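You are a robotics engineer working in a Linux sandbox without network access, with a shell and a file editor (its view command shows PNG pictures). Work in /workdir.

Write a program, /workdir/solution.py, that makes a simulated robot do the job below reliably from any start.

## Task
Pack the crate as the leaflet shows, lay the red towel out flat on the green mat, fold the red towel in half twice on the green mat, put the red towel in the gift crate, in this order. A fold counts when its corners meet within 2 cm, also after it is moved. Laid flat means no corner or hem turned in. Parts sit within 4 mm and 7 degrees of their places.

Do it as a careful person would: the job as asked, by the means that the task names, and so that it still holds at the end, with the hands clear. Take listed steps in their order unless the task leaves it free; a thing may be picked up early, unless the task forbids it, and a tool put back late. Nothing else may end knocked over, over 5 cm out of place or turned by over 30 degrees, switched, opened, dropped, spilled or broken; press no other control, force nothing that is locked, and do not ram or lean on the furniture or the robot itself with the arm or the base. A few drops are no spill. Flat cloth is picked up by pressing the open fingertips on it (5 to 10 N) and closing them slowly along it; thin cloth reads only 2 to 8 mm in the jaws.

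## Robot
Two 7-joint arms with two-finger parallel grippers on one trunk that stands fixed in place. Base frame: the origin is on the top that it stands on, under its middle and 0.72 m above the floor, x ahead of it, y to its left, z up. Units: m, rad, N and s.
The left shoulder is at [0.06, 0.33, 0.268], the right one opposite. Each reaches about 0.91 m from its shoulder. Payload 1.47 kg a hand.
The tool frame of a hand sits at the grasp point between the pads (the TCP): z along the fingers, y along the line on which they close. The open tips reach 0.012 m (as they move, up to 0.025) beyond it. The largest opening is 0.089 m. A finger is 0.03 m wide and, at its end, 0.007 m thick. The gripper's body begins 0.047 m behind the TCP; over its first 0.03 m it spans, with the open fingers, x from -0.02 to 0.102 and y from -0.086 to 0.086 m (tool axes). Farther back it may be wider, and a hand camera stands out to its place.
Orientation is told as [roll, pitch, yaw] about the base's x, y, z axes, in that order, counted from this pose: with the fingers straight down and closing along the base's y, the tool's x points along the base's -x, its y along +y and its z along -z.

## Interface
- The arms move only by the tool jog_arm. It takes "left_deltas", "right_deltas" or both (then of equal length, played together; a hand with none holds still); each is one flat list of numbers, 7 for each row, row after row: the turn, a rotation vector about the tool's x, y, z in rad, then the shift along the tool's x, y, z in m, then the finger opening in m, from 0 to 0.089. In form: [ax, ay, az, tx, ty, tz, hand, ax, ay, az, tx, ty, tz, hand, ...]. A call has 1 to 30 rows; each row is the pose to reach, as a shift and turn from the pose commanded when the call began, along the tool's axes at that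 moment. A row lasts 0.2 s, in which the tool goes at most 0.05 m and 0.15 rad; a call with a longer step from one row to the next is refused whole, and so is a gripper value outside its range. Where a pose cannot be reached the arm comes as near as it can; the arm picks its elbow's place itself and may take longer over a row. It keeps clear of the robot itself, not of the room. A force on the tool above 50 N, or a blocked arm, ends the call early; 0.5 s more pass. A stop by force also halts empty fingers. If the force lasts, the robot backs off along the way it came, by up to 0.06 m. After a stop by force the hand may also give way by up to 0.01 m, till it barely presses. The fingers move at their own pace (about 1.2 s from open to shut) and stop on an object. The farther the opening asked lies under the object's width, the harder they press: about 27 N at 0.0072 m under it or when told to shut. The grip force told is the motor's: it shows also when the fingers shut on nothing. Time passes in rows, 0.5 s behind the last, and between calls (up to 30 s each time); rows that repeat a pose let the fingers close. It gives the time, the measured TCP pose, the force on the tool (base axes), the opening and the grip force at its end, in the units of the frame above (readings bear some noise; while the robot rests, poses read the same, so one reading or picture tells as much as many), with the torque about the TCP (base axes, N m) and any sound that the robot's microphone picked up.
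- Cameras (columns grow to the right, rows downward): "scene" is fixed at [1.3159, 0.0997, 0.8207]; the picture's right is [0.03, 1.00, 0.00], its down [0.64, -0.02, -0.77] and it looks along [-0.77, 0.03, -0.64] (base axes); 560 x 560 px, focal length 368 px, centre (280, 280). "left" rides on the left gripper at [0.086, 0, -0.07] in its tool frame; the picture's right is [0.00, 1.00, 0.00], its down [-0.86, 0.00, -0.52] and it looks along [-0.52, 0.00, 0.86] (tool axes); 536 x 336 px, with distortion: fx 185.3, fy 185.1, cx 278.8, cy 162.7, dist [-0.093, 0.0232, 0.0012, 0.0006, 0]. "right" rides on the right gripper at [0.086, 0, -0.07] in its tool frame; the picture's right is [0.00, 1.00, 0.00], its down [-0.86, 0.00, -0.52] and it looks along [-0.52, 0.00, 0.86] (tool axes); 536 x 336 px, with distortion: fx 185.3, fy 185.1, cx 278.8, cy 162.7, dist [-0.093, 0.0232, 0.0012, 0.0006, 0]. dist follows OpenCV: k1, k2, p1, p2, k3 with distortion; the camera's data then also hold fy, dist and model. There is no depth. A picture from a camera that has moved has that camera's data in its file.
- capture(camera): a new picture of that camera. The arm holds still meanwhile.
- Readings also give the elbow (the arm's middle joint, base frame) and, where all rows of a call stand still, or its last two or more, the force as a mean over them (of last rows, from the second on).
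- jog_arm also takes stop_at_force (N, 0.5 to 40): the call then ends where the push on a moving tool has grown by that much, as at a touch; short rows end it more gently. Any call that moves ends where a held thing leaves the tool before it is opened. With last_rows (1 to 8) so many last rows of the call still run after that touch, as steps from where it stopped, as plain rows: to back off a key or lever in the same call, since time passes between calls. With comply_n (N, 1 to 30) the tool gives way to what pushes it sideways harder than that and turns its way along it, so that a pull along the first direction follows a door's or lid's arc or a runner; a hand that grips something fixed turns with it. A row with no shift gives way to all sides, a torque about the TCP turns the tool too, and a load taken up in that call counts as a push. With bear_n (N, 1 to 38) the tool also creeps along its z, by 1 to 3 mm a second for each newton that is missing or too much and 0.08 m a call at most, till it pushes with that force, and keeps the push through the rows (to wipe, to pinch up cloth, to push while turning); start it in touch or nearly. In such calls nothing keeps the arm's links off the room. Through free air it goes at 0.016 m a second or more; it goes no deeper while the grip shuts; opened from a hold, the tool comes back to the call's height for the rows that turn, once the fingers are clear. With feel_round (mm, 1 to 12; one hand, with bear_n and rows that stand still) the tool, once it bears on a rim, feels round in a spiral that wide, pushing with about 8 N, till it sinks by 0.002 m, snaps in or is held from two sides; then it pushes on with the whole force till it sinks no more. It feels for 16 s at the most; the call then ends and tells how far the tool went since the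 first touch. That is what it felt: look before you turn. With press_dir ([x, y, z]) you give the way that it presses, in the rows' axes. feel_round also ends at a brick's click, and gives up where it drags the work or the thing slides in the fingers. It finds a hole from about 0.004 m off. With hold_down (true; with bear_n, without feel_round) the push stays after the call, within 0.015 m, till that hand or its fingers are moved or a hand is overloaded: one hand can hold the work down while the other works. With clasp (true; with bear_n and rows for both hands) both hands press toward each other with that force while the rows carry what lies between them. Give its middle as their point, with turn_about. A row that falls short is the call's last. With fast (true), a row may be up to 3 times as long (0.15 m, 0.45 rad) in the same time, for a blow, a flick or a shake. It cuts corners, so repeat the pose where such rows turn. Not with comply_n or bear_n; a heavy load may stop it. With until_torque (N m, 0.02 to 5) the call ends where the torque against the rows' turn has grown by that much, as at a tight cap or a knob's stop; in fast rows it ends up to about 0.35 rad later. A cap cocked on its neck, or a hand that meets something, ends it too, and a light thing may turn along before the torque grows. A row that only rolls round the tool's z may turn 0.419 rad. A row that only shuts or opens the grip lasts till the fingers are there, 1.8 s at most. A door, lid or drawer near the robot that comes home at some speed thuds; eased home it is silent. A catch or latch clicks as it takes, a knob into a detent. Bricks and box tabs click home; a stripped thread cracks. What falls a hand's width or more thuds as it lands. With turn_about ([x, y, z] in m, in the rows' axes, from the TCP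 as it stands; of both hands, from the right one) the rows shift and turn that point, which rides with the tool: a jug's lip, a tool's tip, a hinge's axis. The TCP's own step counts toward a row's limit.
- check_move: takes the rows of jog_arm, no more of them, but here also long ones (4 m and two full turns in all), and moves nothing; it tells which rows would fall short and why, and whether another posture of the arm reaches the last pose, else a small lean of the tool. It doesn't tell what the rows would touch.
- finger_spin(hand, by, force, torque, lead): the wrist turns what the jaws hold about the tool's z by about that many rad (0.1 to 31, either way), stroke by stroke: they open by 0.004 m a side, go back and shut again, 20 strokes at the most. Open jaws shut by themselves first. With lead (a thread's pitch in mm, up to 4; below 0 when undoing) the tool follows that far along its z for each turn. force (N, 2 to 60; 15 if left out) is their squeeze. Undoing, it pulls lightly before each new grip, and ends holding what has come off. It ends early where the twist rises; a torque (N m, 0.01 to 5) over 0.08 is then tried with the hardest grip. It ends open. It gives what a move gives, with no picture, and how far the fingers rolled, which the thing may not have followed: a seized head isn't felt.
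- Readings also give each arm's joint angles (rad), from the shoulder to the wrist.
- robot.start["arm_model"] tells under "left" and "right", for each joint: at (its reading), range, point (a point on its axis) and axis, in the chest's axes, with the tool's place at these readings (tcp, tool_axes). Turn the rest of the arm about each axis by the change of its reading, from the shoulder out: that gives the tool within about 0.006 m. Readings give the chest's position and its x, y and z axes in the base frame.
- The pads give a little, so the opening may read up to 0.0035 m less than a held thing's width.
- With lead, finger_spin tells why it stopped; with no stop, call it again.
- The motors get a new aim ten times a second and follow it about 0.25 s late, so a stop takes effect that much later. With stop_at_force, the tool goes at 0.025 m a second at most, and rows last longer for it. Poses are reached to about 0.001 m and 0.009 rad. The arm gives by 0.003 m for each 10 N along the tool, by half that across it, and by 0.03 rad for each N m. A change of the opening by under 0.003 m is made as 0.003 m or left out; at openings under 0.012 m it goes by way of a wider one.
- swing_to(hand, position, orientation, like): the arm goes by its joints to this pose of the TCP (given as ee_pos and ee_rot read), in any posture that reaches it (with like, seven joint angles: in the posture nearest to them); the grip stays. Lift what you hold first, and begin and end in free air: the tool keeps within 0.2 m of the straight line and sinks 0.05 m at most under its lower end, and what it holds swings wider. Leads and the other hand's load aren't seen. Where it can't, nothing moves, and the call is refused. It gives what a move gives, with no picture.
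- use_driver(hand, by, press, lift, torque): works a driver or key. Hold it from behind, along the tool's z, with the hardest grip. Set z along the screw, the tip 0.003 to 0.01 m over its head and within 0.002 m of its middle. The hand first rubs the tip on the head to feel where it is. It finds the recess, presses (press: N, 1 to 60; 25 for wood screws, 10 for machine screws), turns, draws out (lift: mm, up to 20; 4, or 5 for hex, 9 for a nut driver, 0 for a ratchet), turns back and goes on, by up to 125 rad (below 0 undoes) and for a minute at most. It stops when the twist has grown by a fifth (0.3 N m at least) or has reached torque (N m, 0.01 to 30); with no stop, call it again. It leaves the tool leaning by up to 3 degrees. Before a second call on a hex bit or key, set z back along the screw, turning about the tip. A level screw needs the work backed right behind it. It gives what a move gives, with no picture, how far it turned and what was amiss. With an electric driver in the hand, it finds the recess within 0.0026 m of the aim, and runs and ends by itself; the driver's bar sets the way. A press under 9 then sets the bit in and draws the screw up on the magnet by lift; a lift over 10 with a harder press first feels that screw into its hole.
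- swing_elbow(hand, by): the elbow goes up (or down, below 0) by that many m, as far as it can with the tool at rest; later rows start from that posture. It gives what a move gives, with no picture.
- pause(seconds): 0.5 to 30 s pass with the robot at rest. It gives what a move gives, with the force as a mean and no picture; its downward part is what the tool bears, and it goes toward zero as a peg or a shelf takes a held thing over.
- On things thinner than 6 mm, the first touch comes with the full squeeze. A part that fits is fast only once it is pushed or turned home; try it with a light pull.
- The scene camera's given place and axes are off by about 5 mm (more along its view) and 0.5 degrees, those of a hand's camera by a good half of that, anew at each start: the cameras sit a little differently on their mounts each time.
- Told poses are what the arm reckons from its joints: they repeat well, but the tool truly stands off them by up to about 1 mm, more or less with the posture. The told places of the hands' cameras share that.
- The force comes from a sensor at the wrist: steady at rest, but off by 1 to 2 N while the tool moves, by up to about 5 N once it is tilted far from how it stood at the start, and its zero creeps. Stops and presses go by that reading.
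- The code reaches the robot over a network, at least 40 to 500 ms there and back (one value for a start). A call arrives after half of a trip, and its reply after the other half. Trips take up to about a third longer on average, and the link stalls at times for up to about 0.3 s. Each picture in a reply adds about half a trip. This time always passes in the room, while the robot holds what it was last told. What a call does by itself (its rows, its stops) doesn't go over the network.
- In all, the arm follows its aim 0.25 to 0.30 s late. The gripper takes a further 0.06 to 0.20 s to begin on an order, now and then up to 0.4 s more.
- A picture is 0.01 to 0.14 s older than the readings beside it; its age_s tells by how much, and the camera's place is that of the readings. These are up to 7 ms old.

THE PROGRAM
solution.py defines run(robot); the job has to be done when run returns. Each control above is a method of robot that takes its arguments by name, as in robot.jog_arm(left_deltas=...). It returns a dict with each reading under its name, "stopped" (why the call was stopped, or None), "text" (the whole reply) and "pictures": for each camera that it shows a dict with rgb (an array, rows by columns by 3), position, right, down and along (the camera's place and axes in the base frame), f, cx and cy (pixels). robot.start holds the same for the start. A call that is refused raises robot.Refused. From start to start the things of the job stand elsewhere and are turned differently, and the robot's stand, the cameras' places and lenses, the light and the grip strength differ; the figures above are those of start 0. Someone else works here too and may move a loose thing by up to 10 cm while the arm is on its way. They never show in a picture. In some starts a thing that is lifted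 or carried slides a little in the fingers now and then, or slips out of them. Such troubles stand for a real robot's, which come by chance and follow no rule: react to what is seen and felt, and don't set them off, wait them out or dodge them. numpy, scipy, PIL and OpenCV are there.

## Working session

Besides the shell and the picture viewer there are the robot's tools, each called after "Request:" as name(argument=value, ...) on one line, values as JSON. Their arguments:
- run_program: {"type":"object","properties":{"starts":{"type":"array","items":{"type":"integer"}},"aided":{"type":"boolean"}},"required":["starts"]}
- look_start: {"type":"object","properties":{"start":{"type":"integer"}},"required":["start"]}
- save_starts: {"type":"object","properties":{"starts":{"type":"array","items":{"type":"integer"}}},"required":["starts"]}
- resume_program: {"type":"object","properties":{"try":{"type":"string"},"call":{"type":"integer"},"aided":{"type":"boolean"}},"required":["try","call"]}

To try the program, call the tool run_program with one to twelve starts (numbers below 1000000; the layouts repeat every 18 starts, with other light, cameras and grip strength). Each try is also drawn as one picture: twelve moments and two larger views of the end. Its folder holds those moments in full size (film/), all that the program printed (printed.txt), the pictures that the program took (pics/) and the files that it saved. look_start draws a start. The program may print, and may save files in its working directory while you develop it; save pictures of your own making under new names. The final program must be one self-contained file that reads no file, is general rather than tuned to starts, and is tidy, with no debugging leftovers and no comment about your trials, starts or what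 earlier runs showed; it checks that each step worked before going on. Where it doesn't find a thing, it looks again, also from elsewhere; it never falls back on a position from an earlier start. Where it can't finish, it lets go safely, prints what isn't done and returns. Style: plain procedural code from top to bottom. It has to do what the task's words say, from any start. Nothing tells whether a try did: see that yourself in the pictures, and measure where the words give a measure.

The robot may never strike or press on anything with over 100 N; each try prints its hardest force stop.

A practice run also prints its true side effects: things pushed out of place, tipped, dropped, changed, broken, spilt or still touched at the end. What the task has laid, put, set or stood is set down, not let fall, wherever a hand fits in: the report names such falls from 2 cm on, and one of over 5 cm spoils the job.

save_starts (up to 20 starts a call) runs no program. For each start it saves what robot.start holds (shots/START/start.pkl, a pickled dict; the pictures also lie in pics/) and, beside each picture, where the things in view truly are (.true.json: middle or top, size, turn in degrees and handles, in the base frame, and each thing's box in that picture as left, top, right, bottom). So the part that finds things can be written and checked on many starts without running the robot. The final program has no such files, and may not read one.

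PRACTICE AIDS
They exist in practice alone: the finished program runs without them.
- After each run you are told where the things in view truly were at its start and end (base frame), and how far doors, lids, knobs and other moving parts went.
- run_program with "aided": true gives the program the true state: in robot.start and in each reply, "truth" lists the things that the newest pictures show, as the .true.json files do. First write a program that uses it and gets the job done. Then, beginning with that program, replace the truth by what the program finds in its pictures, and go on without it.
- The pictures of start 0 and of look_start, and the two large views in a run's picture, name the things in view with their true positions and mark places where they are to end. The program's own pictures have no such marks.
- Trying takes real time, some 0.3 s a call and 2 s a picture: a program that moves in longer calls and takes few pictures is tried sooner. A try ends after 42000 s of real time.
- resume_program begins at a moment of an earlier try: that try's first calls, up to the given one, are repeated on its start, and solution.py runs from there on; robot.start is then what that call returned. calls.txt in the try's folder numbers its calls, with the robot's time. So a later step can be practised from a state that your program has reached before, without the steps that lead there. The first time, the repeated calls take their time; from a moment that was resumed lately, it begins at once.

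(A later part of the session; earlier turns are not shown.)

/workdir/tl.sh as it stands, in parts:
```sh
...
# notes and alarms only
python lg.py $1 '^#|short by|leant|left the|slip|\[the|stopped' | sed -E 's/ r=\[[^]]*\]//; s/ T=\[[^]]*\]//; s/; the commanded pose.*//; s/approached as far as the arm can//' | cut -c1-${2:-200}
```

```bash
cd /workdir; cp final.py solution.py; for d in runs/154_*; do echo "== $d"; grep "^#" $d/log.txt | grep "PACKED\|TROUBLE\|gaps\|FLAT\|slide\|STOWED\|FAILED\|END\|hem\|drawn\|smoothed" | cut -c3-110 | tail -22 | tr '\n' '|'; echo; done
```

```text
== runs/154_start2021
TROUBLE stopped in row 5 (left hand): the held thing left the tool; the commanded pose is now the measured o|TROUBLE the fingers met something at the long divider|TROUBLE the fingers met something at the long divider|TROUBLE stopped in row 6 (left hand): the held thing left the tool; the commanded pose is now the measured o|TROUBLE the fingers met something at the long divider|TROUBLE stopped in row 4 (left hand): the held thing left the tool; the commanded pose is now the measured o|PACKED|hem (-125,-220,2) (-52,121,2) False|hem (-194,-23,2) (177,104,2) True|gaps [5 5 1 9] [  5   2  -1 -27]|FLAT |slide (296,137,8) [0.004 0.004] 0.81 -0.0024094746327515126|slide (281,130,8) [0.006 0.004] 0.83 -0.0034294003553884955|slide (282,131,8) [ 0.004  -0.0037] 0.82 -0.003668494656934751|STOWED|END 43 min 10:01|
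== runs/154_start2024
PACKED|hem (-171,8,2) (167,145,2) False|hem (-225,3,2) (139,139,2) True|gaps [  3   4  27 -12] [  6   1  -2 -23]|drawn left (168,-77,0) (169,-100,0) False |gaps [  4   4   8 -12] [  4   1   0 -23]|FLAT |slide (295,123,8) [0.004 0.006] 0.79 -0.0008917661817980371|slide (287,117,8) [ 0.     -0.0043] 0.81 -0.0043324371509439324|slide (286,116,8) [ 0.     -0.0043] 0.82 -0.004289029136798808|STOWED|END 48 min 10:06|
== runs/154_start2025
TROUBLE stopped in row 6 (left hand): the held thing left the tool; the commanded pose is now the measured o|TROUBLE the left arm does not reach that far|TROUBLE the long divider lies out of reach|TROUBLE the left arm does not reach that far|TROUBLE the long divider lies out of reach|TROUBLE the long divider lies out of reach|TROUBLE the long divider lies out of reach|TROUBLE the long divider lies out of reach|TROUBLE the long divider lies out of reach|TROUBLE the long divider lies out of reach|END 7 min 09:25|
== runs/154_start2026
TROUBLE stopped in row 12 (left hand): the held thing left the tool; the commanded pose is now the measured |TROUBLE the second short divider did not go in|TROUBLE the fingers missed the tea tin|TROUBLE the left hand cannot set the tea tin down there|TROUBLE the left hand cannot set the tea tin down there|TROUBLE the left hand cannot set the tea tin down there|END 17 min 09:35|
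== runs/154_start2027
TROUBLE the tea tin is not where it was|TROUBLE stopped in row 25 (left hand): the held thing left the tool; the commanded pose is now the measured |PACKED|hem (-211,25,2) (164,111,2) False|hem (-187,-19,2) (181,108,2) True|gaps [10  7 14 -2] [  3   2   0 -26]|drawn left (164,-79,0) (166,-98,0) False |gaps [ 6  7  5 -2] [  5   0  -1 -26]|FLAT |slide (297,130,8) [0.     0.0045] 0.93 0.004505465719349747|slide (296,127,8) [0.     0.0044] 0.93 0.004369015275223584|STOWED|END 42 min 10:00|
== runs/154_start2028
TROUBLE stopped in row 5 (left hand): the held thing left the tool; the commanded pose is now the measured o|TROUBLE the fingers met something at the first short divider|TROUBLE the fingers met something at the first short divider|TROUBLE the fingers met something at the first short divider|TROUBLE the fingers met something at the first short divider|TROUBLE the fingers met something at the first short divider|TROUBLE the fingers met something at the first short divider|TROUBLE the fingers met something at the first short divider|TROUBLE the fingers met something at the first short divider|TROUBLE the fingers met something at the first short divider|END 9 min 09:28|
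== runs/154_start2029
PACKED|hem (-175,21,2) (157,5,2) False|hem (-223,-10,2) (103,183,2) False|hem (-211,-40,2) (141,145,2) True|gaps [ 2  4  5 -9] [  6   8  -3 -19]|FLAT |slide (296,135,8) [ 0.002 -0.002] 0.95 -0.0009880771214491185|slide (296,135,8) [ 0.002 -0.002] 0.97 -0.0006493080203733292|STOWED|END 45 min 10:03|
== runs/154_start2030
PACKED|hem (-209,27,2) (164,83,2) False|hem (-160,-9,2) (219,70,2) False|hem (-211,-3,2) (157,135,2) True|gaps [  4   3  33 -12] [  4   4  38 -45]|smoothed left (186,-114,0) 0.085 |smoothed right (-179,-146,0) 0.094 |gaps [  5   5   0 -12] [  4   4   3 -45]|FLAT |slide (287,127,8) [-0.002 -0.006] 0.88 0.000987731629341071|slide (287,126,8) [-0.002 -0.006] 0.87 0.0017937449459808075|STOWED|END 46 min 10:04|
== runs/154_start2031
PACKED|hem (-125,-220,2) (-87,151,2) False|hem (-196,-75,2) (150,114,2) False|hem (-181,-27,2) (171,135,2) True|gaps [ 7  7 -1 -9] [  4   3   0 -30]|FLAT |slide (291,126,8) [ 0.002 -0.002] 0.94 -0.00013172593928395537|slide (291,126,8) [ 0.002 -0.002] 0.96 0.0002713785028645721|STOWED|END 44 min 10:01|
== runs/154_start2032
TROUBLE stopped in row 4 (left hand): the held thing left the tool; the commanded pose is now the measured o|PACKED|hem (-125,-220,2) (-83,150,2) False|hem (-195,-58,2) (132,138,2) False|hem (-197,-17,2) (164,131,2) True|gaps [ 4  6 -1 -9] [  4   4  -1 -25]|FLAT |FAILED TimeoutError('practice time is up') [('run', 2415), ('put_towel_away', 2381), ('stow', 2316), ('clamp|END 48 min 10:06|
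== runs/154_start2033
PACKED|hem (-125,-220,2) (-58,150,2) False|hem (-180,17,2) (185,144,2) True|gaps [1 3 1 9] [ 11   7   5 -20]|drawn right (-178,-95,0) (-189,-106,0) True |gaps [2 3 0 8] [  7   7   3 -20]|FLAT |slide (290,122,8) [0.002  0.0003] 0.96 0.0002966475094864085|slide (290,121,8) [0.002  0.0006] 0.95 0.0005890190866161688|STOWED|END 44 min 10:02|
== runs/154_start2034
TROUBLE stopped in row 12 (left hand): the held thing left the tool; the commanded pose is now the measured |TROUBLE stopped in row 28 (left hand): the held thing left the tool; the commanded pose is now the measured |TROUBLE stopped in row 4 (left hand): the held thing left the tool; the commanded pose is now the measured o|TROUBLE the fingers missed the greeting board|TROUBLE stopped in row 5 (left hand): the held thing left the tool; the commanded pose is now the measured o|TROUBLE the greeting board could not be stood up|TROUBLE the greeting board was not found|TROUBLE the greeting board was not found|TROUBLE the greeting board was not found|TROUBLE the greeting board was not found|TROUBLE the greeting board was not found|TROUBLE the greeting board was not found|END 29 min 09:47|
```

```bash
cd /workdir; cmp final.py solution.py && echo same; F='s/ T=\[[^]]*\]//g; s/ g=[0-9.-]*//g; s/approached as far as the arm can//; s/np.float64//g'
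echo == 2025; grep -m26 "^# located\|^# plan\|TROUBLE\|check_move.*short\|jog.*out of reach" runs/154_start2025/log.txt | sed -E "$F" | cut -c1-330
echo == 2028; grep "^# located\|^# plan\|^# short\|bear_n\|stop_at_force" runs/154_start2028/log.txt | tail -48 | head -30 | sed -E "$F" | cut -c1-150
echo == 2026; grep "^#" runs/154_start2026/log.txt | tail -16 | cut -c1-150; tail -5 runs/154_start2026/log.txt | cut -c1-120
echo == 2034; grep "^#" runs/154_start2034/log.txt | grep -B16 -A8 "could not be stood" | cut -c1-130
grep -n "def upright_pose" -A22 src/d_pack.py | cut -d- -f2-; grep -n "def stand_aside" -A32 src/d_pack.py | cut -d- -f2-; grep -n "def take_tin" -A42 src/d_pack.py | cut -d- -f2-; grep -n "def likeness" -A22 src/c_things.py | cut -d- -f2-
```

```text
same
== 2025
33 check_move left hand would fall short: row 10, 11 (row 10: joint 7 at its end (1 is at the shoulder); short by 0.005 m and 0.332 rad; another posture of the arm reaches the last pose)
# TROUBLE stopped in row 6 (left hand): the held thing left the tool; the commanded pose is now the measured one
# located [0.5667 0.0381 0.0146] [ 0.0004  0.8671 -0.4982] []
# plan 1 [('(-437,-123,27)', (1.74)), ('(-5,-43,163)', (0.09)), ('(-90,-13,166)', (0.01))]
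70 jog_a t=136.7 (5) l n=30 p=[0.5506, 0.1433, 0.3398] r=[-0.43, -0.093, -2.25] F=[-0.2, 0.9, 0.0] w=0.0639 q=[0.37, 0.88, 0.08, 0.37, -0.11, 2.33, 1.25]  ['left hand out of reach, : row 23 (row 23: the arm is stretched; short by 0.01 m and 0.017 rad)']
# TROUBLE the left arm does not reach that far
# located [0.5668 0.0376 0.0145] [ 0.0016  0.8666 -0.4989] []
83 check_move left hand would fall short: row 10 (row 10: the arm is stretched; short by 0.01 m and 0.017 rad; another posture of the arm reaches the last pose)
84 check_move left hand would fall short: row 10 (row 10: the arm is stretched; short by 0.02 m and 0.017 rad; another posture of the arm reaches the last pose)
85 check_move left hand would fall short: row 10 (row 10: the arm is stretched; short by 0.01 m and 0.017 rad; another posture of the arm reaches the last pose)
86 check_move left hand would fall short: row 10 (row 10: the arm is stretched; short by 0.01 m and 0.017 rad; another posture of the arm reaches the last pose)
87 check_move left hand would fall short: row 10 (row 10: the arm is stretched; short by 0.02 m and 0.017 rad; another posture of the arm reaches the last pose)
88 check_move left hand would fall short: row 10 (row 10: the arm is stretched; short by 0.02 m and 0.017 rad; another posture of the arm reaches the last pose)
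89 check_move left hand would fall short: row 10, 11 (row 10: the arm is stretched; short by 0.059 m and 0.052 rad; no clear posture reaches the last pose from here; it does with the tool turned by [-0.017, -0.244, -0.087] rad about the base axes)
90 check_move left hand would fall short: row 10, 11 (row 10: the arm is stretched; short by 0.059 m and 0.052 rad; no clear posture reaches the last pose from here; it does with the tool turned by [-0.017, -0.244, -0.087] rad about the base axes)
91 check_move left hand would fall short: row 10 (row 10: the arm is stretched; short by 0.01 m and 0.035 rad; another posture of the arm reaches the last pose)
92 check_move left hand would fall short: row 10, 11 (row 10: the arm is stretched; short by 0.059 m and 0.052 rad; no clear posture reaches the last pose from here; it does with the tool turned by [-0.017, -0.244, -0.087] rad about the base axes)
# TROUBLE the long divider lies out of reach
# located [0.5667 0.0377 0.0145] [-0.0021 -0.8657 -0.5005] []
# plan 1 [('(-437,-89,27)', (1.93)), ('(-33,-21,163)', (0.03)), ('(-90,-13,166)', (0.01))]
111 jog_a t=210.4 (5) l n=30 p=[0.564, 0.1759, 0.3383] r=[-0.426, -0.098, -2.238] F=[-0.2, 0.8, -0.5] w=0.0639 q=[0.35, 0.85, -0.1, 0.43, -0.01, 2.29, 1.15]  ['left hand out of reach, : row 23 (row 23: the arm is stretched; short by 0.019 m and 0.017 rad)']
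# TROUBLE the left arm does not reach that far
# located [0.5667 0.0376 0.0147] [ 0.0019 -0.8661  0.4999] []
122 check_move left hand would fall short: row 10 (row 10: the arm is stretched; short by 0.024 m and 0.017 rad; another posture of the arm reaches the last pose)
123 check_move left hand would fall short: row 10 (row 10: the arm is stretched; short by 0.024 m and 0.017 rad; another posture of the arm reaches the last pose)
124 check_move left hand would fall short: row 10 (row 10: the arm is stretched; short by 0.024 m and 0.017 rad; another posture of the arm reaches the last pose)
== 2028
# located [0.4079 0.1288 0.0148] [ 0.0024  0.8603 -0.5098] []
# plan 1 [('(-243,-108,28)', (0.4)), ('(-89,24,163)', (0.0)), ('(-71,-28,166)', (0.01))]
119 jog_a t=231.1 (3) l n=22 p=[0.3826, 0.1244, 0.0395] r=[-0.532, 0.0, 0.782] F=[-0.3, 0.6, 0.1] w=0.0637 q=[2.59, -0.26, -2.1, 2.93, 0.09, -0.42, -2
# short by 0.01342122663055384 []
126 jog_a t=244.4 (3) l n=25 p=[0.4082, 0.1291, 0.0478] r=[0.002, 0.0, 0.784] F=[-0.5, 0.2, 0.6] w=0.0085 q=[0.44, 0.12, 0.08, 2.5, -0.02, 0.52, -1.82
127 jog_a t=247.0 (2) l n=10 p=[0.3845, 0.1484, 0.0352] r=[0.002, 0.0, 0.784] F=[-0.4, 0.1, -0.1] w=0.0085 q=[0.43, 0.08, 0.08, 2.61, -0.02, 0.46, -1.
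# located [0.4079 0.1288 0.0146] [0.0013 0.8602 0.5099] []
# plan 1 [('(-243,-64,27)', (0.37)), ('(-55,-4,163)', (0.01)), ('(-110,3,166)', (0.01))]
146 jog_a t=283.9 (3) l n=22 p=[0.4127, 0.155, 0.0399] r=[-0.534, -0.002, 0.785] F=[-0.6, 0.8, -0.4] w=0.0637 q=[2.35, -0.34, -1.98, 2.88, 0.16, -0.36
# short by 0.014084520562602098 []
153 jog_a t=296.7 (3) l n=25 p=[0.4084, 0.1284, 0.048] r=[0.004, 0.0, 0.784] F=[-0.2, 0.2, 1.3] w=0.0085 q=[0.38, 0.13, 0.14, 2.49, -0.04, 0.53, -1.8]
154 jog_a t=299.5 (2) l n=11 p=[0.3847, 0.148, 0.0352] r=[0.004, 0.0, 0.784] F=[-0.3, -0.1, 0.0] w=0.0085 q=[0.36, 0.08, 0.14, 2.6, -0.03, 0.46, -1.82
# located [0.4079 0.1289 0.0147] [-0.0068  0.86    0.5102] []
# plan 1 [('(-243,-108,28)', (0.4)), ('(-89,24,163)', (0.0)), ('(-71,-28,166)', (0.01))]
173 jog_a t=336.4 (3) l n=22 p=[0.3826, 0.1237, 0.0398] r=[-0.538, 0.008, 0.787] F=[-0.5, 0.4, 0.5] w=0.0637 q=[2.56, -0.28, -2.07, 2.93, 0.11, -0.43,
# short by 0.013407218264631487 []
180 jog_a t=349.9 (3) l n=26 p=[0.4083, 0.1283, 0.0475] r=[0.004, -0.002, 0.789] F=[-0.6, 0.6, 0.9] w=0.0069 q=[0.44, 0.12, 0.08, 2.49, -0.03, 0.53, -
181 jog_a t=352.7 (2) l n=11 p=[0.3844, 0.1484, 0.035] r=[0.004, -0.004, 0.791] F=[-0.3, 0.1, 0.2] w=0.0071 q=[0.44, 0.08, 0.08, 2.61, -0.02, 0.46, -1
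# located [0.4078 0.1289 0.0148] [-0.0012  0.8611 -0.5084] []
# plan 1 [('(-243,-64,28)', (0.37)), ('(-55,-4,163)', (0.01)), ('(-110,3,166)', (0.01))]
200 jog_a t=391.1 (3) l n=22 p=[0.4129, 0.1553, 0.0394] r=[-0.532, 0.002, 0.787] F=[-0.3, 0.9, 0.7] w=0.0637 q=[2.37, -0.32, -2.04, 2.88, 0.05, -0.36,
# short by 0.013469374585710292 []
207 jog_a t=405.4 (4) l n=25 p=[0.4076, 0.1284, 0.0478] r=[-0.004, 0.003, 0.789] F=[-0.1, -0.1, 0.6] w=0.008 q=[0.4, 0.12, 0.12, 2.5, -0.02, 0.52, -1.
208 jog_a t=408.2 (2) l n=11 p=[0.3846, 0.1478, 0.0349] r=[-0.004, 0.003, 0.791] F=[-0.6, 0.0, -0.1] w=0.008 q=[0.39, 0.08, 0.12, 2.61, -0.01, 0.45, -
# located [0.4078 0.1288 0.0145] [ 0.0047  0.8599 -0.5104] []
# plan 1 [('(-243,-108,27)', (0.4)), ('(-89,24,163)', (0.0)), ('(-71,-28,166)', (0.01))]
227 jog_a t=446.1 (3) l n=22 p=[0.3827, 0.1238, 0.0397] r=[-0.538, 0.005, 0.784] F=[-0.3, 0.6, -0.4] w=0.0639 q=[2.6, -0.26, -2.12, 2.93, 0.05, -0.43,
# short by 0.013476973204040597 []
234 jog_a t=460.7 (3) l n=26 p=[0.4075, 0.1289, 0.0478] r=[0.002, 0.0, 0.786] F=[-0.4, 0.5, 0.5] w=0.0092 q=[0.44, 0.12, 0.08, 2.5, -0.02, 0.53, -1.82
235 jog_a t=463.5 (3) l n=11 p=[0.3844, 0.148, 0.0352] r=[0.002, 0.0, 0.787] F=[-0.2, 0.1, 0.0] w=0.0092 q=[0.43, 0.08, 0.08, 2.61, -0.02, 0.46, -1.83
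== 2026
# rim [ 0.6111 -0.0029] 0.71
# tea tin [ 0.6134 -0.0069] 0.82 2.6 0.0 []
# TROUBLE the left hand cannot set the tea tin down there
# stood []
# spotted tea tin 0.62 0.61
# located [0.2852 0.1982 0.036 ] [-0.0002 -0.0137 -0.9999] []
# rim [0.2852 0.198 ] 0.69
# tea tin [0.285  0.1975] 0.64 2.61 0.0 []
# TROUBLE the left hand cannot set the tea tin down there
# stood []
# spotted tea tin 0.63 0.64
# located [0.2834 0.1929 0.0362] [ 0.0152 -0.0334 -0.9993] []
# rim [0.2829 0.1924] 0.73
# tea tin [0.2826 0.1919] 0.67 2.59 0.0 []
# TROUBLE the left hand cannot set the tea tin down there
# END 17 min 09:35
491 jog_a t=911.6 (4) l n=26 p=[0.1782, 0.7746, 0.3396] r=[0.0, 0.002, -1.829] F=[0.1, 0.2, 1.5] T=[-0.04, 0.04, 0.0] w=
492 swing t=912.8 (1) l n=0 p=[0.1782, 0.7745, 0.3395] r=[-0.002, 0.002, -1.831] F=[-0.1, 0.5, 1.2] T=[-0.08, 0.0, 0.0] 
493 pause t=914.5 (1) l n=0 p=[0.1782, 0.7746, 0.3396] r=[-0.002, 0.002, -1.831] F=[-0.2, 0.5, 1.3] T=[-0.09, -0.01, 0.0
493 pause t=914.5 (1) r n=0 p=[0.3792, -0.4145, 0.34] r=[0.002, 0.003, 2.883] F=[0.2, 0.4, -0.2] T=[-0.05, -0.01, -0.01]
# END 17 min 09:35
== 2034
# plan 1 [('(-101,-121,20)', np.float64(0.57)), ('(-61,24,144)', np.float64(0.0)), ('(-98,-22,179)', np.float64(0.01))]
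# short by 0.0027532878714792114 []
# meeting [] [ 0.0003 -0.0003  0.0001]
# stood []
# spotted greeting board 0.7 0.98
# located [0.3214 0.1618 0.005 ] [0.0007 0.9998 0.0222] []
# plan 1 [('(-143,-125,20)', np.float64(0.11)), ('(-55,17,144)', np.float64(0.26)), ('(-104,-16,179)', np.float64(0.01))]
# short by 0.003035652691129228 []
# meeting [] [-0.0011 -0.     -0.0002]
# stood []
# spotted greeting board 0.78 0.96
# located [0.2552 0.2301 0.0051] [-0.0017 -0.9996  0.0279] []
# plan 1 [('(-98,-123,20)', np.float64(0.64)), ('(-61,24,144)', np.float64(0.0)), ('(-98,-22,179)', np.float64(0.01))]
# short by 0.002581231883383544 []
# meeting [] [0.0001 0.0006 0.0005]
# stood []
# TROUBLE the greeting board could not be stood up
# spotted greeting board 0.55 0.98
# located [0.3206 0.1624 0.0048] [-0.0066 -0.9998  0.0207] []
# plan 1 [('(-142,-125,20)', np.float64(0.11)), ('(-55,17,144)', np.float64(0.26)), ('(-104,-16,179)', np.float64(0.01))]
# short by 0.0029521383585469933 []
# meeting [] [-0.0007 -0.001  -0.0007]
# stood []
# spotted greeting board 0.43 0.42
# located [0.4045 0.3775 0.0445] [0.8123 0.288  0.5072] []
154:def upright_pose(hand, name, place, z, lean):
    """A pose over a place, square to it, with the lean that keeps a held part upright."""
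    yaws = place[2] + np.pi * np.arange(0, 2, 0.5 if name in TINS else 1)
    for yaw in sorted(yaws, key=lambda yaw: wrist_turn(hand, place, yaw)):
        low = at_height(place, 0.06), leaning(yaw, lean)
        if not cramped(hand, *low) and can_reach(hand, *low):
            return at_height(place, z), low[1]
    raise Trouble(f"the {hand} hand cannot set the {name} down there")


def stand(hand, name, place, floor, lean=0.0, height=None):
    """Lowers a held part onto a level top."""
    travel(hand, *upright_pose(hand, name, place, floor + SIZES[name][2] + 0.028, lean), height)
    descend(hand, floor + 0.025, 3.0, step=0.002)


def stand_aside(hand, name, lean=0.0):
    """Leaves a held part on the near edge of the mat, where both hands reach it; gives that place."""
    place = np.r_[on_mat(-0.12, -0.125)[:2], state["mat"][2] + (name not in DIVIDERS) * np.pi / 2]
    park(OTHER[hand])
    stand(hand, name, place, MAT_TOP, lean)
    release(hand, 0.0045 if name in BOARDS else 0.009)
    note("stood", part(name))
170:def stand_aside(hand, name, lean=0.0):
    """Leaves a held part on the near edge of the mat, where both hands reach it; gives that place."""
    place = np.r_[on_mat(-0.12, -0.125)[:2], state["mat"][2] + (name not in DIVIDERS) * np.pi / 2]
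    park(OTHER[hand])
    stand(hand, name, place, MAT_TOP, lean)
    release(hand, 0.0045 if name in BOARDS else 0.009)
    note("stood", part(name))
    return place


# ---------------------------------------------------------------- boards

PLAY = 0.00075          # of a board in its slot, to each side
NOTCH_LEVEL = 0.028     # of a short divider's foot where its notch meets the long divider


def refine_board(pictures, name, guess):
    guesses = [shifted(guess, x, 0) for x in (0, -0.01, 0.01)]
    outline = part_outline(name, state["feet"][name])
    place, share = best_fit(pictures, outline, PART_COLOURS[name], guesses, (7, 4, 2.5, 1.5))
    note(name, place, round(share, 2))
    return place, share


def measure_boards(hand, rack):
    """Looks at the rack from close by.

    A short divider's yaw points to its notch: toward the greeting board, and the long divider's middle.
    """
    def spot_shorts(views):
        guesses = spot_boards(views, "first short divider", (rack, 0.25), [long[2]], 2)
        fits = [refine_board(views, "first short divider", guess) for guess in guesses]
        return [place for place, _ in fits] if sum(share > 0.45 for _, share in fits) == 2 else None
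390:def take_tin(hand, name):
    """Takes a tin near its top; gives the lean of the hand."""
    yaw, lean = tin_grip(hand, name)
    axes, place, foot = leaning(yaw, lean), state["places"][name], state["feet"][name]
    top = foot + SIZES[name][2]
    travel(hand, at_height(place, top) - 0.07 * axes[:, 2], axes, width=OPEN)
    place, share = refine_tin([look(hand)], name, place, foot)
    note(name, place, round(share, 2), round(yaw, 2), lean, part(name))
    if share < CLEAR_RIM:
        raise Trouble(f"the {name} is not where it was")
    grip = at_height(place, top - TIN_GRIP_DEPTH)
    move(hand, grip - 0.04 * axes[:, 2], width=0.075)
    if move(hand, grip, step=0.005, stop_at_force=3.0):
        if norm(pose(hand)[0] - grip) > 0.01:
            raise Trouble(f"the fingers met something at the {name}")
        rise(hand, aim(hand)[0][2] + 0.006)
    grip_part(hand, name, TIN_WIDTH)
    return lean


def leave_tin(name):
    set_fingers("left", TIN_WIDTH + 0.006)
    move("left", at_height(aim("left")[0], FLOOR + SIZES[name][2] + 0.066), step=0.02)


def centre_tin(name, lean=0.0):
    """From over its cell, shifts a tin by its top till it stands in the middle."""
    for _ in range(4):
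        picture = follow_crate() or look("left")
        goal = place_in_crate(name)
        seen, share = refine_tin([picture], name, goal, FLOOR)
        note("check", name, (seen - goal[:2]) * 1e3, round(share, 2), part(name))
        if share < CLEAR_RIM:
            break
        if norm(seen - goal[:2]) < 0.0028:
            return
        move("left", at_height(seen, FLOOR + SIZES[name][2] + 0.036), width=0.066)
        descend("left", DIVIDER_TOP + 0.025 + 0.015 * lean, 3.0, step=0.003)
        grip_part("left", name, TIN_WIDTH)
        move("left", at_height(goal, aim("left")[0][2] + 0.002), step=0.002)
        descend("left", aim("left")[0][2] - 0.004, 3.0, step=0.001)
        leave_tin(name)
    raise Trouble(f"the {name} does not stand in its place")
191:def likeness(pictures, name, middles, axes, gap):
    """For each pose of a part: how much of its outline has its colour within and another one without."""
    length, width, height = SIZES[name]
    corners = rectangle(length, width) if name in BOARDS else [0.512 * width * along(k * np.pi / 6) for k in range(12)]
    outline = prism(corners, -height / 2, height / 2, 0.018)
    outline[:, 1] = (outline[:, 2] + outline[:, 3]) * np.minimum(gap, 0.4 * SIZES[name])
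    points, outward, face, other = np.einsum("nij,skj->knsi", axes, outline, optimize=True)
    points = points + middles[:, None]
    rarity, clear_step = 0.2 if name == "greeting board" else 0.8, 12 if name in TINS else 30
    total, count = 0.0, 0.05 * len(outline) * len(pictures)
    for picture in pictures:
        inner, outer = (sample(picture["layers"], project(picture, points + side * outward)) for side in (-1, 1))
        sight = camera(picture)[0] - points
        seen = (((sight * face).sum(-1) > 0) != ((sight * other).sum(-1) > 0)) * inner[..., 4] * outer[..., 4]
        step = np.tanh(np.linalg.norm(inner[..., :3] - outer[..., :3], axis=-1) / clear_step)
        total = total + (seen * step * inner[..., 3] * (1 - rarity * outer[..., 3])).sum(1)
        count = count + seen.sum(1)
    return total / count * (points[..., 2].min(1) > -0.003 - gap)


def spot_pose(pictures, name, around, reach):
    """The score, middle and axes of a part: the best of many poses are kept and varied, ever more finely."""
    chance = state["chance"]
```

```bash
cd /workdir && ls -lt | head -40 && wc -l solution.py && cmp solution.py final.py && echo same
```

```text
total 936
-rw-r--r--   1 agent agent 108838 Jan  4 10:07 solution.py
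drwxr-xr-x 340 agent agent  12288 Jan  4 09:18 runs
drwxr-xr-x  25 agent agent   4096 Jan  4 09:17 bak
drwxr-xr-x   5 agent agent   4096 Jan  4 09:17 dev
-rw-r--r--   1 agent agent 108838 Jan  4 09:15 final.py
drwxr-xr-x   2 agent agent   4096 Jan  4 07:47 src
-rw-r--r--   1 agent agent   2240 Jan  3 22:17 verbose.py
-rw-r--r--   1 agent agent   1013 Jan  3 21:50 build.py
-rw-r--r--   1 agent agent    617 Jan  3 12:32 cmp.py
-rwxr-xr-x   1 agent agent    511 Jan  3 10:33 tw.sh
-rw-r--r--   1 agent agent 620152 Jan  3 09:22 v.png
-rwxr-xr-x   1 agent agent    288 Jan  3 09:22 at.sh
-rw-r--r--   1 agent agent   1217 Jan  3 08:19 rc.py
-rw-r--r--   1 agent agent    801 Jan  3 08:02 pk.py
drwxr-xr-x   2 agent agent   4096 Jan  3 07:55 viz
drwxr-xr-x  19 agent agent   4096 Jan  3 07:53 shots
drwxr-xr-x   2 agent agent   4096 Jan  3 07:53 pics
drwxr-xr-x   3 agent agent   4096 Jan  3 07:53 start0
-rwxr-xr-x   1 agent agent    447 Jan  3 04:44 two.sh
-rw-r--r--   1 agent agent    687 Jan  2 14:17 pics.py
-rw-r--r--   1 agent agent    305 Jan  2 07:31 two.py
-rwxr-xr-x   1 agent agent    254 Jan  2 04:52 tt.sh
-rwxr-xr-x   1 agent agent    151 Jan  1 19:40 v.sh
-rw-r--r--   1 agent agent    855 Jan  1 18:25 multi.py
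-rw-r--r--   1 agent agent    662 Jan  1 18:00 crop.py
-rwxr-xr-x   1 agent agent    232 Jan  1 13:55 tl.sh
-rw-r--r--   1 agent agent    523 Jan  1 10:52 lg.py
-rw-r--r--   1 agent agent    581 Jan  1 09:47 show.py
-rw-r--r--   1 agent agent    491 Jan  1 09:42 mont.py
2370 solution.py
same
```

```bash
cd /workdir && cat build.py verbose.py && ls -l src dev bak | head -150 && wc -l src/*
```

```text
"python build.py [out]: the single-file program from src/, without the dev notes"
import glob,re,sys,ast
s='\n\n'.join(open(f).read() for f in sorted(glob.glob('/workdir/src/*.py')))
L=s.split('\n'); drop=set()
def dev(n):
    if isinstance(n,ast.Expr):
        v=n.value.body if isinstance(n.value,ast.IfExp) else n.value
        return isinstance(v,ast.Call) and getattr(v.func,'id','') in ('note','shot')
    return isinstance(n,ast.If) and not n.orelse and all(map(dev,n.body))
for n in ast.walk(ast.parse(s)):
    if isinstance(n,ast.stmt) and dev(n): drop|=set(range(n.lineno-1,n.end_lineno))
s='\n'.join(l for i,l in enumerate(L) if i not in drop); ast.parse(s)
open(sys.argv[1] if len(sys.argv)>1 else '/workdir/final.py','w').write(s); print(s.count('\n'),'lines')
names=[n.name if isinstance(n,(ast.FunctionDef,ast.ClassDef)) else ast.unparse(n.targets[0]) for n in ast.parse(s).body if isinstance(n,(ast.FunctionDef,ast.ClassDef,ast.Assign))]
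print('DUPLICATES',{n for n in names if names.count(n)>1})
"python verbose.py [minutes]: self-contained solution.py that keeps the notes and writes log.txt"
import glob,sys
s='\n\n'.join(open(f).read() for f in sorted(glob.glob('/workdir/src/*.py')))
h=open('/workdir/dev/h.py').read(); spy=h[h.index('class Spy'):h.index('def source')]
spy=spy.replace("t=time.time(); s.n+=1","t=time.time(); s.n+=1\n            if t-T0[0]>%d: raise TimeoutError('practice time is up')"%(60*int(sys.argv[1])))
s+='''

import time,pickle,traceback
np.set_printoptions(precision=4,suppress=True,linewidth=170)
T0=[0]
'''+spy+'''
def note(*a):
    state['robot'].note(*a)
    if a[0]=='FLAT' and thing('red towel'): ORDER[:]=[{(0,0):0,(0,1):1,(1,1):2,(1,0):3}[(int(toM(p)[0]>0),int(toM(p)[1]>0.03))] for p in thing('red towel')[0]['own_corners']]
    if 'mat' in state and 'crate' in state: pickle.dump({**{k:state[k] for k in ('mount','gains','mat','crate')},'hanging':on_mat(-0.15,0.02)},open('cal.pkl','wb'))
def thing(name): return [t for t in state['robot'].truth or [] if t['name']==name]
def toM(p):
    d=np.array(p)-on_mat(0,0); return np.array([d@way(1,0),d@way(0,1),d[2]])
def mm(p): return '(%d,%d,%d)'%tuple(np.round(toM(p)*1e3))
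def corners():
    t=thing('red towel')
    return (' '.join(map(mm,t[0]['own_corners'])),t[0]['lies_open'],t[0]['top_z']) if t else ''
def rel():
    t=thing('red towel')
    if not t: return ''
    c=np.array([toM(p) for p in t[0]['own_corners']])*1e3; c=c[np.argsort(ORDER)] if ORDER else c
    return ' '.join('(%d,%d,%d)'%tuple(p) for p in np.round(np.r_[c[:1],c[1:]-c[0]*[1,1,0]])), round(max(norm(a-b) for a in c for b in c)), t[0]['top_z']
ORDER=[]
def part(name): return [(t['centre'],t['yaw'],t['tilt'],t['foot_top_z'][0]) for t in thing(name.replace("first ","").replace("second ",""))]
job=run
def run(robot):
    T0[0]=time.time()
    try: job(Spy(robot))
    except Exception as e:
        print('CRASH',repr(e)); note('FAILED',repr(e),[(x.name,x.lineno) for x in traceback.extract_tb(e.__traceback__)][1:7])
    note('END',round((time.time()-T0[0])/60),'min',time.strftime('%H:%M'))
'''
if len(sys.argv)>2: s+='\nimport os,re\nSTART=int((re.findall(r"start(\\d+)",os.getcwd()) or [0])[-1])\n'+open(sys.argv[2]).read()
open('/workdir/solution.py','w').write(s)
bak:
total 92
drwxr-xr-x 2 agent agent 4096 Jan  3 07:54 071
drwxr-xr-x 2 agent agent 4096 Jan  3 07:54 074
drwxr-xr-x 2 agent agent 4096 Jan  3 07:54 077
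drwxr-xr-x 2 agent agent 4096 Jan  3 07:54 085
drwxr-xr-x 2 agent agent 4096 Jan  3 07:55 091
drwxr-xr-x 2 agent agent 4096 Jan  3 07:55 097
drwxr-xr-x 2 agent agent 4096 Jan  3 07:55 098
drwxr-xr-x 2 agent agent 4096 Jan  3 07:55 111
drwxr-xr-x 2 agent agent 4096 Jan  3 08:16 113
drwxr-xr-x 2 agent agent 4096 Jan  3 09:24 114
drwxr-xr-x 2 agent agent 4096 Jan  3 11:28 117
drwxr-xr-x 2 agent agent 4096 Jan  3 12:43 128
drwxr-xr-x 2 agent agent 4096 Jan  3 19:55 131
drwxr-xr-x 2 agent agent 4096 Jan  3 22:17 132
drwxr-xr-x 2 agent agent 4096 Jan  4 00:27 133
drwxr-xr-x 2 agent agent 4096 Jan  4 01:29 140
drwxr-xr-x 2 agent agent 4096 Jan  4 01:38 141
drwxr-xr-x 2 agent agent 4096 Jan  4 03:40 148
drwxr-xr-x 2 agent agent 4096 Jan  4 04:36 149
drwxr-xr-x 2 agent agent 4096 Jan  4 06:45 150
drwxr-xr-x 2 agent agent 4096 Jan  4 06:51 151
drwxr-xr-x 2 agent agent 4096 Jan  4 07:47 152
drwxr-xr-x 2 agent agent 4096 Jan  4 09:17 154

dev:
total 624
drwxr-xr-x 2 agent agent   4096 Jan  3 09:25 __pycache__
-rw-r--r-- 1 agent agent     26 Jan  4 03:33 body.py
-rw-r--r-- 1 agent agent   2022 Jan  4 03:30 body0.py
-rw-r--r-- 1 agent agent   1126 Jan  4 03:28 body1.py
-rw-r--r-- 1 agent agent     19 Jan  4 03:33 body2.py
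drwxr-xr-x 2 agent agent   4096 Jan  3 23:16 cal
-rw-r--r-- 1 agent agent   1135 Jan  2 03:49 corn.py
-rw-r--r-- 1 agent agent    887 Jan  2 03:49 corn2.py
-rw-r--r-- 1 agent agent   1264 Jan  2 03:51 corn3.py
-rw-r--r-- 1 agent agent    472 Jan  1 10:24 crate_fit.npy
drwxr-xr-x 2 agent agent   4096 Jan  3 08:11 data
-rw-r--r-- 1 agent agent   3627 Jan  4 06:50 dry.py
-rw-r--r-- 1 agent agent   8283 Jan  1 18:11 e_towel_old.txt
-rw-r--r-- 1 agent agent  16908 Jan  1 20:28 e_towel_old2.txt
-rw-r--r-- 1 agent agent    602 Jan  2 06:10 ed.py
-rw-r--r-- 1 agent agent   3427 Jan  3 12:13 exp120.py
-rw-r--r-- 1 agent agent   3266 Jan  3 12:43 exp128.py
-rw-r--r-- 1 agent agent   2116 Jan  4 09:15 extra.py
-rw-r--r-- 1 agent agent    553 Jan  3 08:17 fall.py
-rw-r--r-- 1 agent agent   6003 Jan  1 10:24 fit.py
-rwxr-xr-x 1 agent agent    165 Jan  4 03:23 go.sh
-rw-r--r-- 1 agent agent   6257 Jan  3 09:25 h.py
-rw-r--r-- 1 agent agent   1011 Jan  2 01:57 heaps.py
-rw-r--r-- 1 agent agent 207491 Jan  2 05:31 hems.pkl
-rw-r--r-- 1 agent agent   2984 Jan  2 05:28 hems.py
-rw-r--r-- 1 agent agent    350 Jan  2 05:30 hems2.py
-rw-r--r-- 1 agent agent    952 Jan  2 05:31 hems3.py
-rw-r--r-- 1 agent agent   1779 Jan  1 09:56 kin.py
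-rw-r--r-- 1 agent agent    318 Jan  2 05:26 last.py
-rw-r--r-- 1 agent agent   1621 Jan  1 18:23 leaf.py
-rw-r--r-- 1 agent agent    642 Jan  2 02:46 leaf2.py
-rw-r--r-- 1 agent agent   1105 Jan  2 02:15 lint.py
-rw-r--r-- 1 agent agent   1674 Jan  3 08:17 loc.py
-rw-r--r-- 1 agent agent   1552 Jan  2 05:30 maps.py
-rw-r--r-- 1 agent agent    541 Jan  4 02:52 mkres.py
-rw-r--r-- 1 agent agent   2150 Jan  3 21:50 off.py
-rw-r--r-- 1 agent agent    721 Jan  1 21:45 post.py
-rw-r--r-- 1 agent agent      0 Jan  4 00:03 queue.txt
-rw-r--r-- 1 agent agent   1002 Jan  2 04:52 rows.py
-rw-r--r-- 1 agent agent    776 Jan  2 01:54 rows2.py
-rw-r--r-- 1 agent agent    672 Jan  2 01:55 rows3.py
-rw-r--r-- 1 agent agent    327 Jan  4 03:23 see4.py
-rw-r--r-- 1 agent agent    857 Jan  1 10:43 state0.pkl
-rw-r--r-- 1 agent agent    719 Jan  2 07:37 strip.py
-rwxr-xr-x 1 agent agent    209 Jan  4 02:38 sum.sh
-rw-r--r-- 1 agent agent    307 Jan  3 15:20 t1.py
-rw-r--r-- 1 agent agent    954 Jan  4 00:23 t10.py
-rw-r--r-- 1 agent agent    286 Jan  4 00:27 t11.py
-rw-r--r-- 1 agent agent    804 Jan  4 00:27 t12.py
-rw-r--r-- 1 agent agent    483 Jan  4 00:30 t13.py
-rw-r--r-- 1 agent agent    763 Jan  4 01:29 t14.py
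-rw-r--r-- 1 agent agent    826 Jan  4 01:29 t15.py
-rw-r--r-- 1 agent agent    556 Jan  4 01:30 t16.py
-rw-r--r-- 1 agent agent    838 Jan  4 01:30 t17.py
-rw-r--r-- 1 agent agent    565 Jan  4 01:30 t18.py
-rw-r--r-- 1 agent agent   1304 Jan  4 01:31 t19.py
-rw-r--r-- 1 agent agent    453 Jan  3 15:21 t2.py
-rw-r--r-- 1 agent agent   1215 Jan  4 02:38 t20.py
-rw-r--r-- 1 agent agent    787 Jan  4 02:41 t21.py
-rw-r--r-- 1 agent agent    478 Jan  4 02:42 t22.py
-rw-r--r-- 1 agent agent    966 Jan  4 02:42 t23.py
-rw-r--r-- 1 agent agent   1586 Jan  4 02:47 t24.py
-rw-r--r-- 1 agent agent   1589 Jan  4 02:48 t25.py
-rw-r--r-- 1 agent agent    925 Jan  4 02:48 t26.py
-rw-r--r-- 1 agent agent    921 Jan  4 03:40 t27.py
-rw-r--r-- 1 agent agent    349 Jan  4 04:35 t28.py
-rw-r--r-- 1 agent agent    593 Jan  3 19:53 t3.py
-rw-r--r-- 1 agent agent    944 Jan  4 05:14 t30.py
-rw-r--r-- 1 agent agent   1269 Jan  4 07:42 t31.py
-rw-r--r-- 1 agent agent    830 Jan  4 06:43 t32.py
-rw-r--r-- 1 agent agent    951 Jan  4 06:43 t33.py
-rw-r--r-- 1 agent agent   1213 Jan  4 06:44 t34.py
-rw-r--r-- 1 agent agent    861 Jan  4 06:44 t35.py
-rw-r--r-- 1 agent agent   1576 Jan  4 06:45 t36.py
-rw-r--r-- 1 agent agent   1935 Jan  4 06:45 t37.py
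-rw-r--r-- 1 agent agent   1942 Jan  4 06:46 t38.py
-rw-r--r-- 1 agent agent   2450 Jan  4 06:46 t39.py
-rw-r--r-- 1 agent agent    756 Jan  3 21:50 t4.py
-rw-r--r-- 1 agent agent    833 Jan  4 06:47 t40.py
-rw-r--r-- 1 agent agent   1502 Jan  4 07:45 t41.py
-rw-r--r-- 1 agent agent   1024 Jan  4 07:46 t42.py
-rw-r--r-- 1 agent agent   1129 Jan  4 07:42 t43.py
-rw-r--r-- 1 agent agent   1047 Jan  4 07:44 t44.py
-rw-r--r-- 1 agent agent    763 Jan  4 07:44 t45.py
-rw-r--r-- 1 agent agent   1790 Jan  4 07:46 t46.py
-rw-r--r-- 1 agent agent    723 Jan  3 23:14 t5.py
-rw-r--r-- 1 agent agent   1146 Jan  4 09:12 t50.py
-rw-r--r-- 1 agent agent    358 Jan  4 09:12 t51.py
-rw-r--r-- 1 agent agent   1564 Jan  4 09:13 t52.py
-rw-r--r-- 1 agent agent   2088 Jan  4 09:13 t53.py
-rw-r--r-- 1 agent agent   1133 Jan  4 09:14 t54.py
-rw-r--r-- 1 agent agent   1576 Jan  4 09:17 t55.py
-rw-r--r-- 1 agent agent    925 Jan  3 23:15 t6.py
-rw-r--r-- 1 agent agent    565 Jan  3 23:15 t7.py
-rw-r--r-- 1 agent agent   1578 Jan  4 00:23 t8.py
-rw-r--r-- 1 agent agent    816 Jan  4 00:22 t9.py
-rw-r--r-- 1 agent agent   1639 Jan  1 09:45 tools.py
-rw-r--r-- 1 agent agent   2539 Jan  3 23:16 trial.py
-rw-r--r-- 1 agent agent   1169 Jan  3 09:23 x.py

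src:
total 120
-rw-r--r-- 1 agent agent 11816 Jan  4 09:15 a_motion.py
-rw-r--r-- 1 agent agent 10664 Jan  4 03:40 b_vision.py
-rw-r--r-- 1 agent agent 13336 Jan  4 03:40 c_things.py
-rw-r--r-- 1 agent agent 31460 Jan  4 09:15 d_pack.py
-rw-r--r-- 1 agent agent 32313 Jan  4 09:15 e_towel.py
-rw-r--r-- 1 agent agent 10257 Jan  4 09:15 f_fold.py
-rw-r--r-- 1 agent agent  1907 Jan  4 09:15 g_run.py
   308 src/a_motion.py
   218 src/b_vision.py
   256 src/c_things.py
   671 src/d_pack.py
   693 src/e_towel.py
   207 src/f_fold.py
    53 src/g_run.py
  2406 total
```

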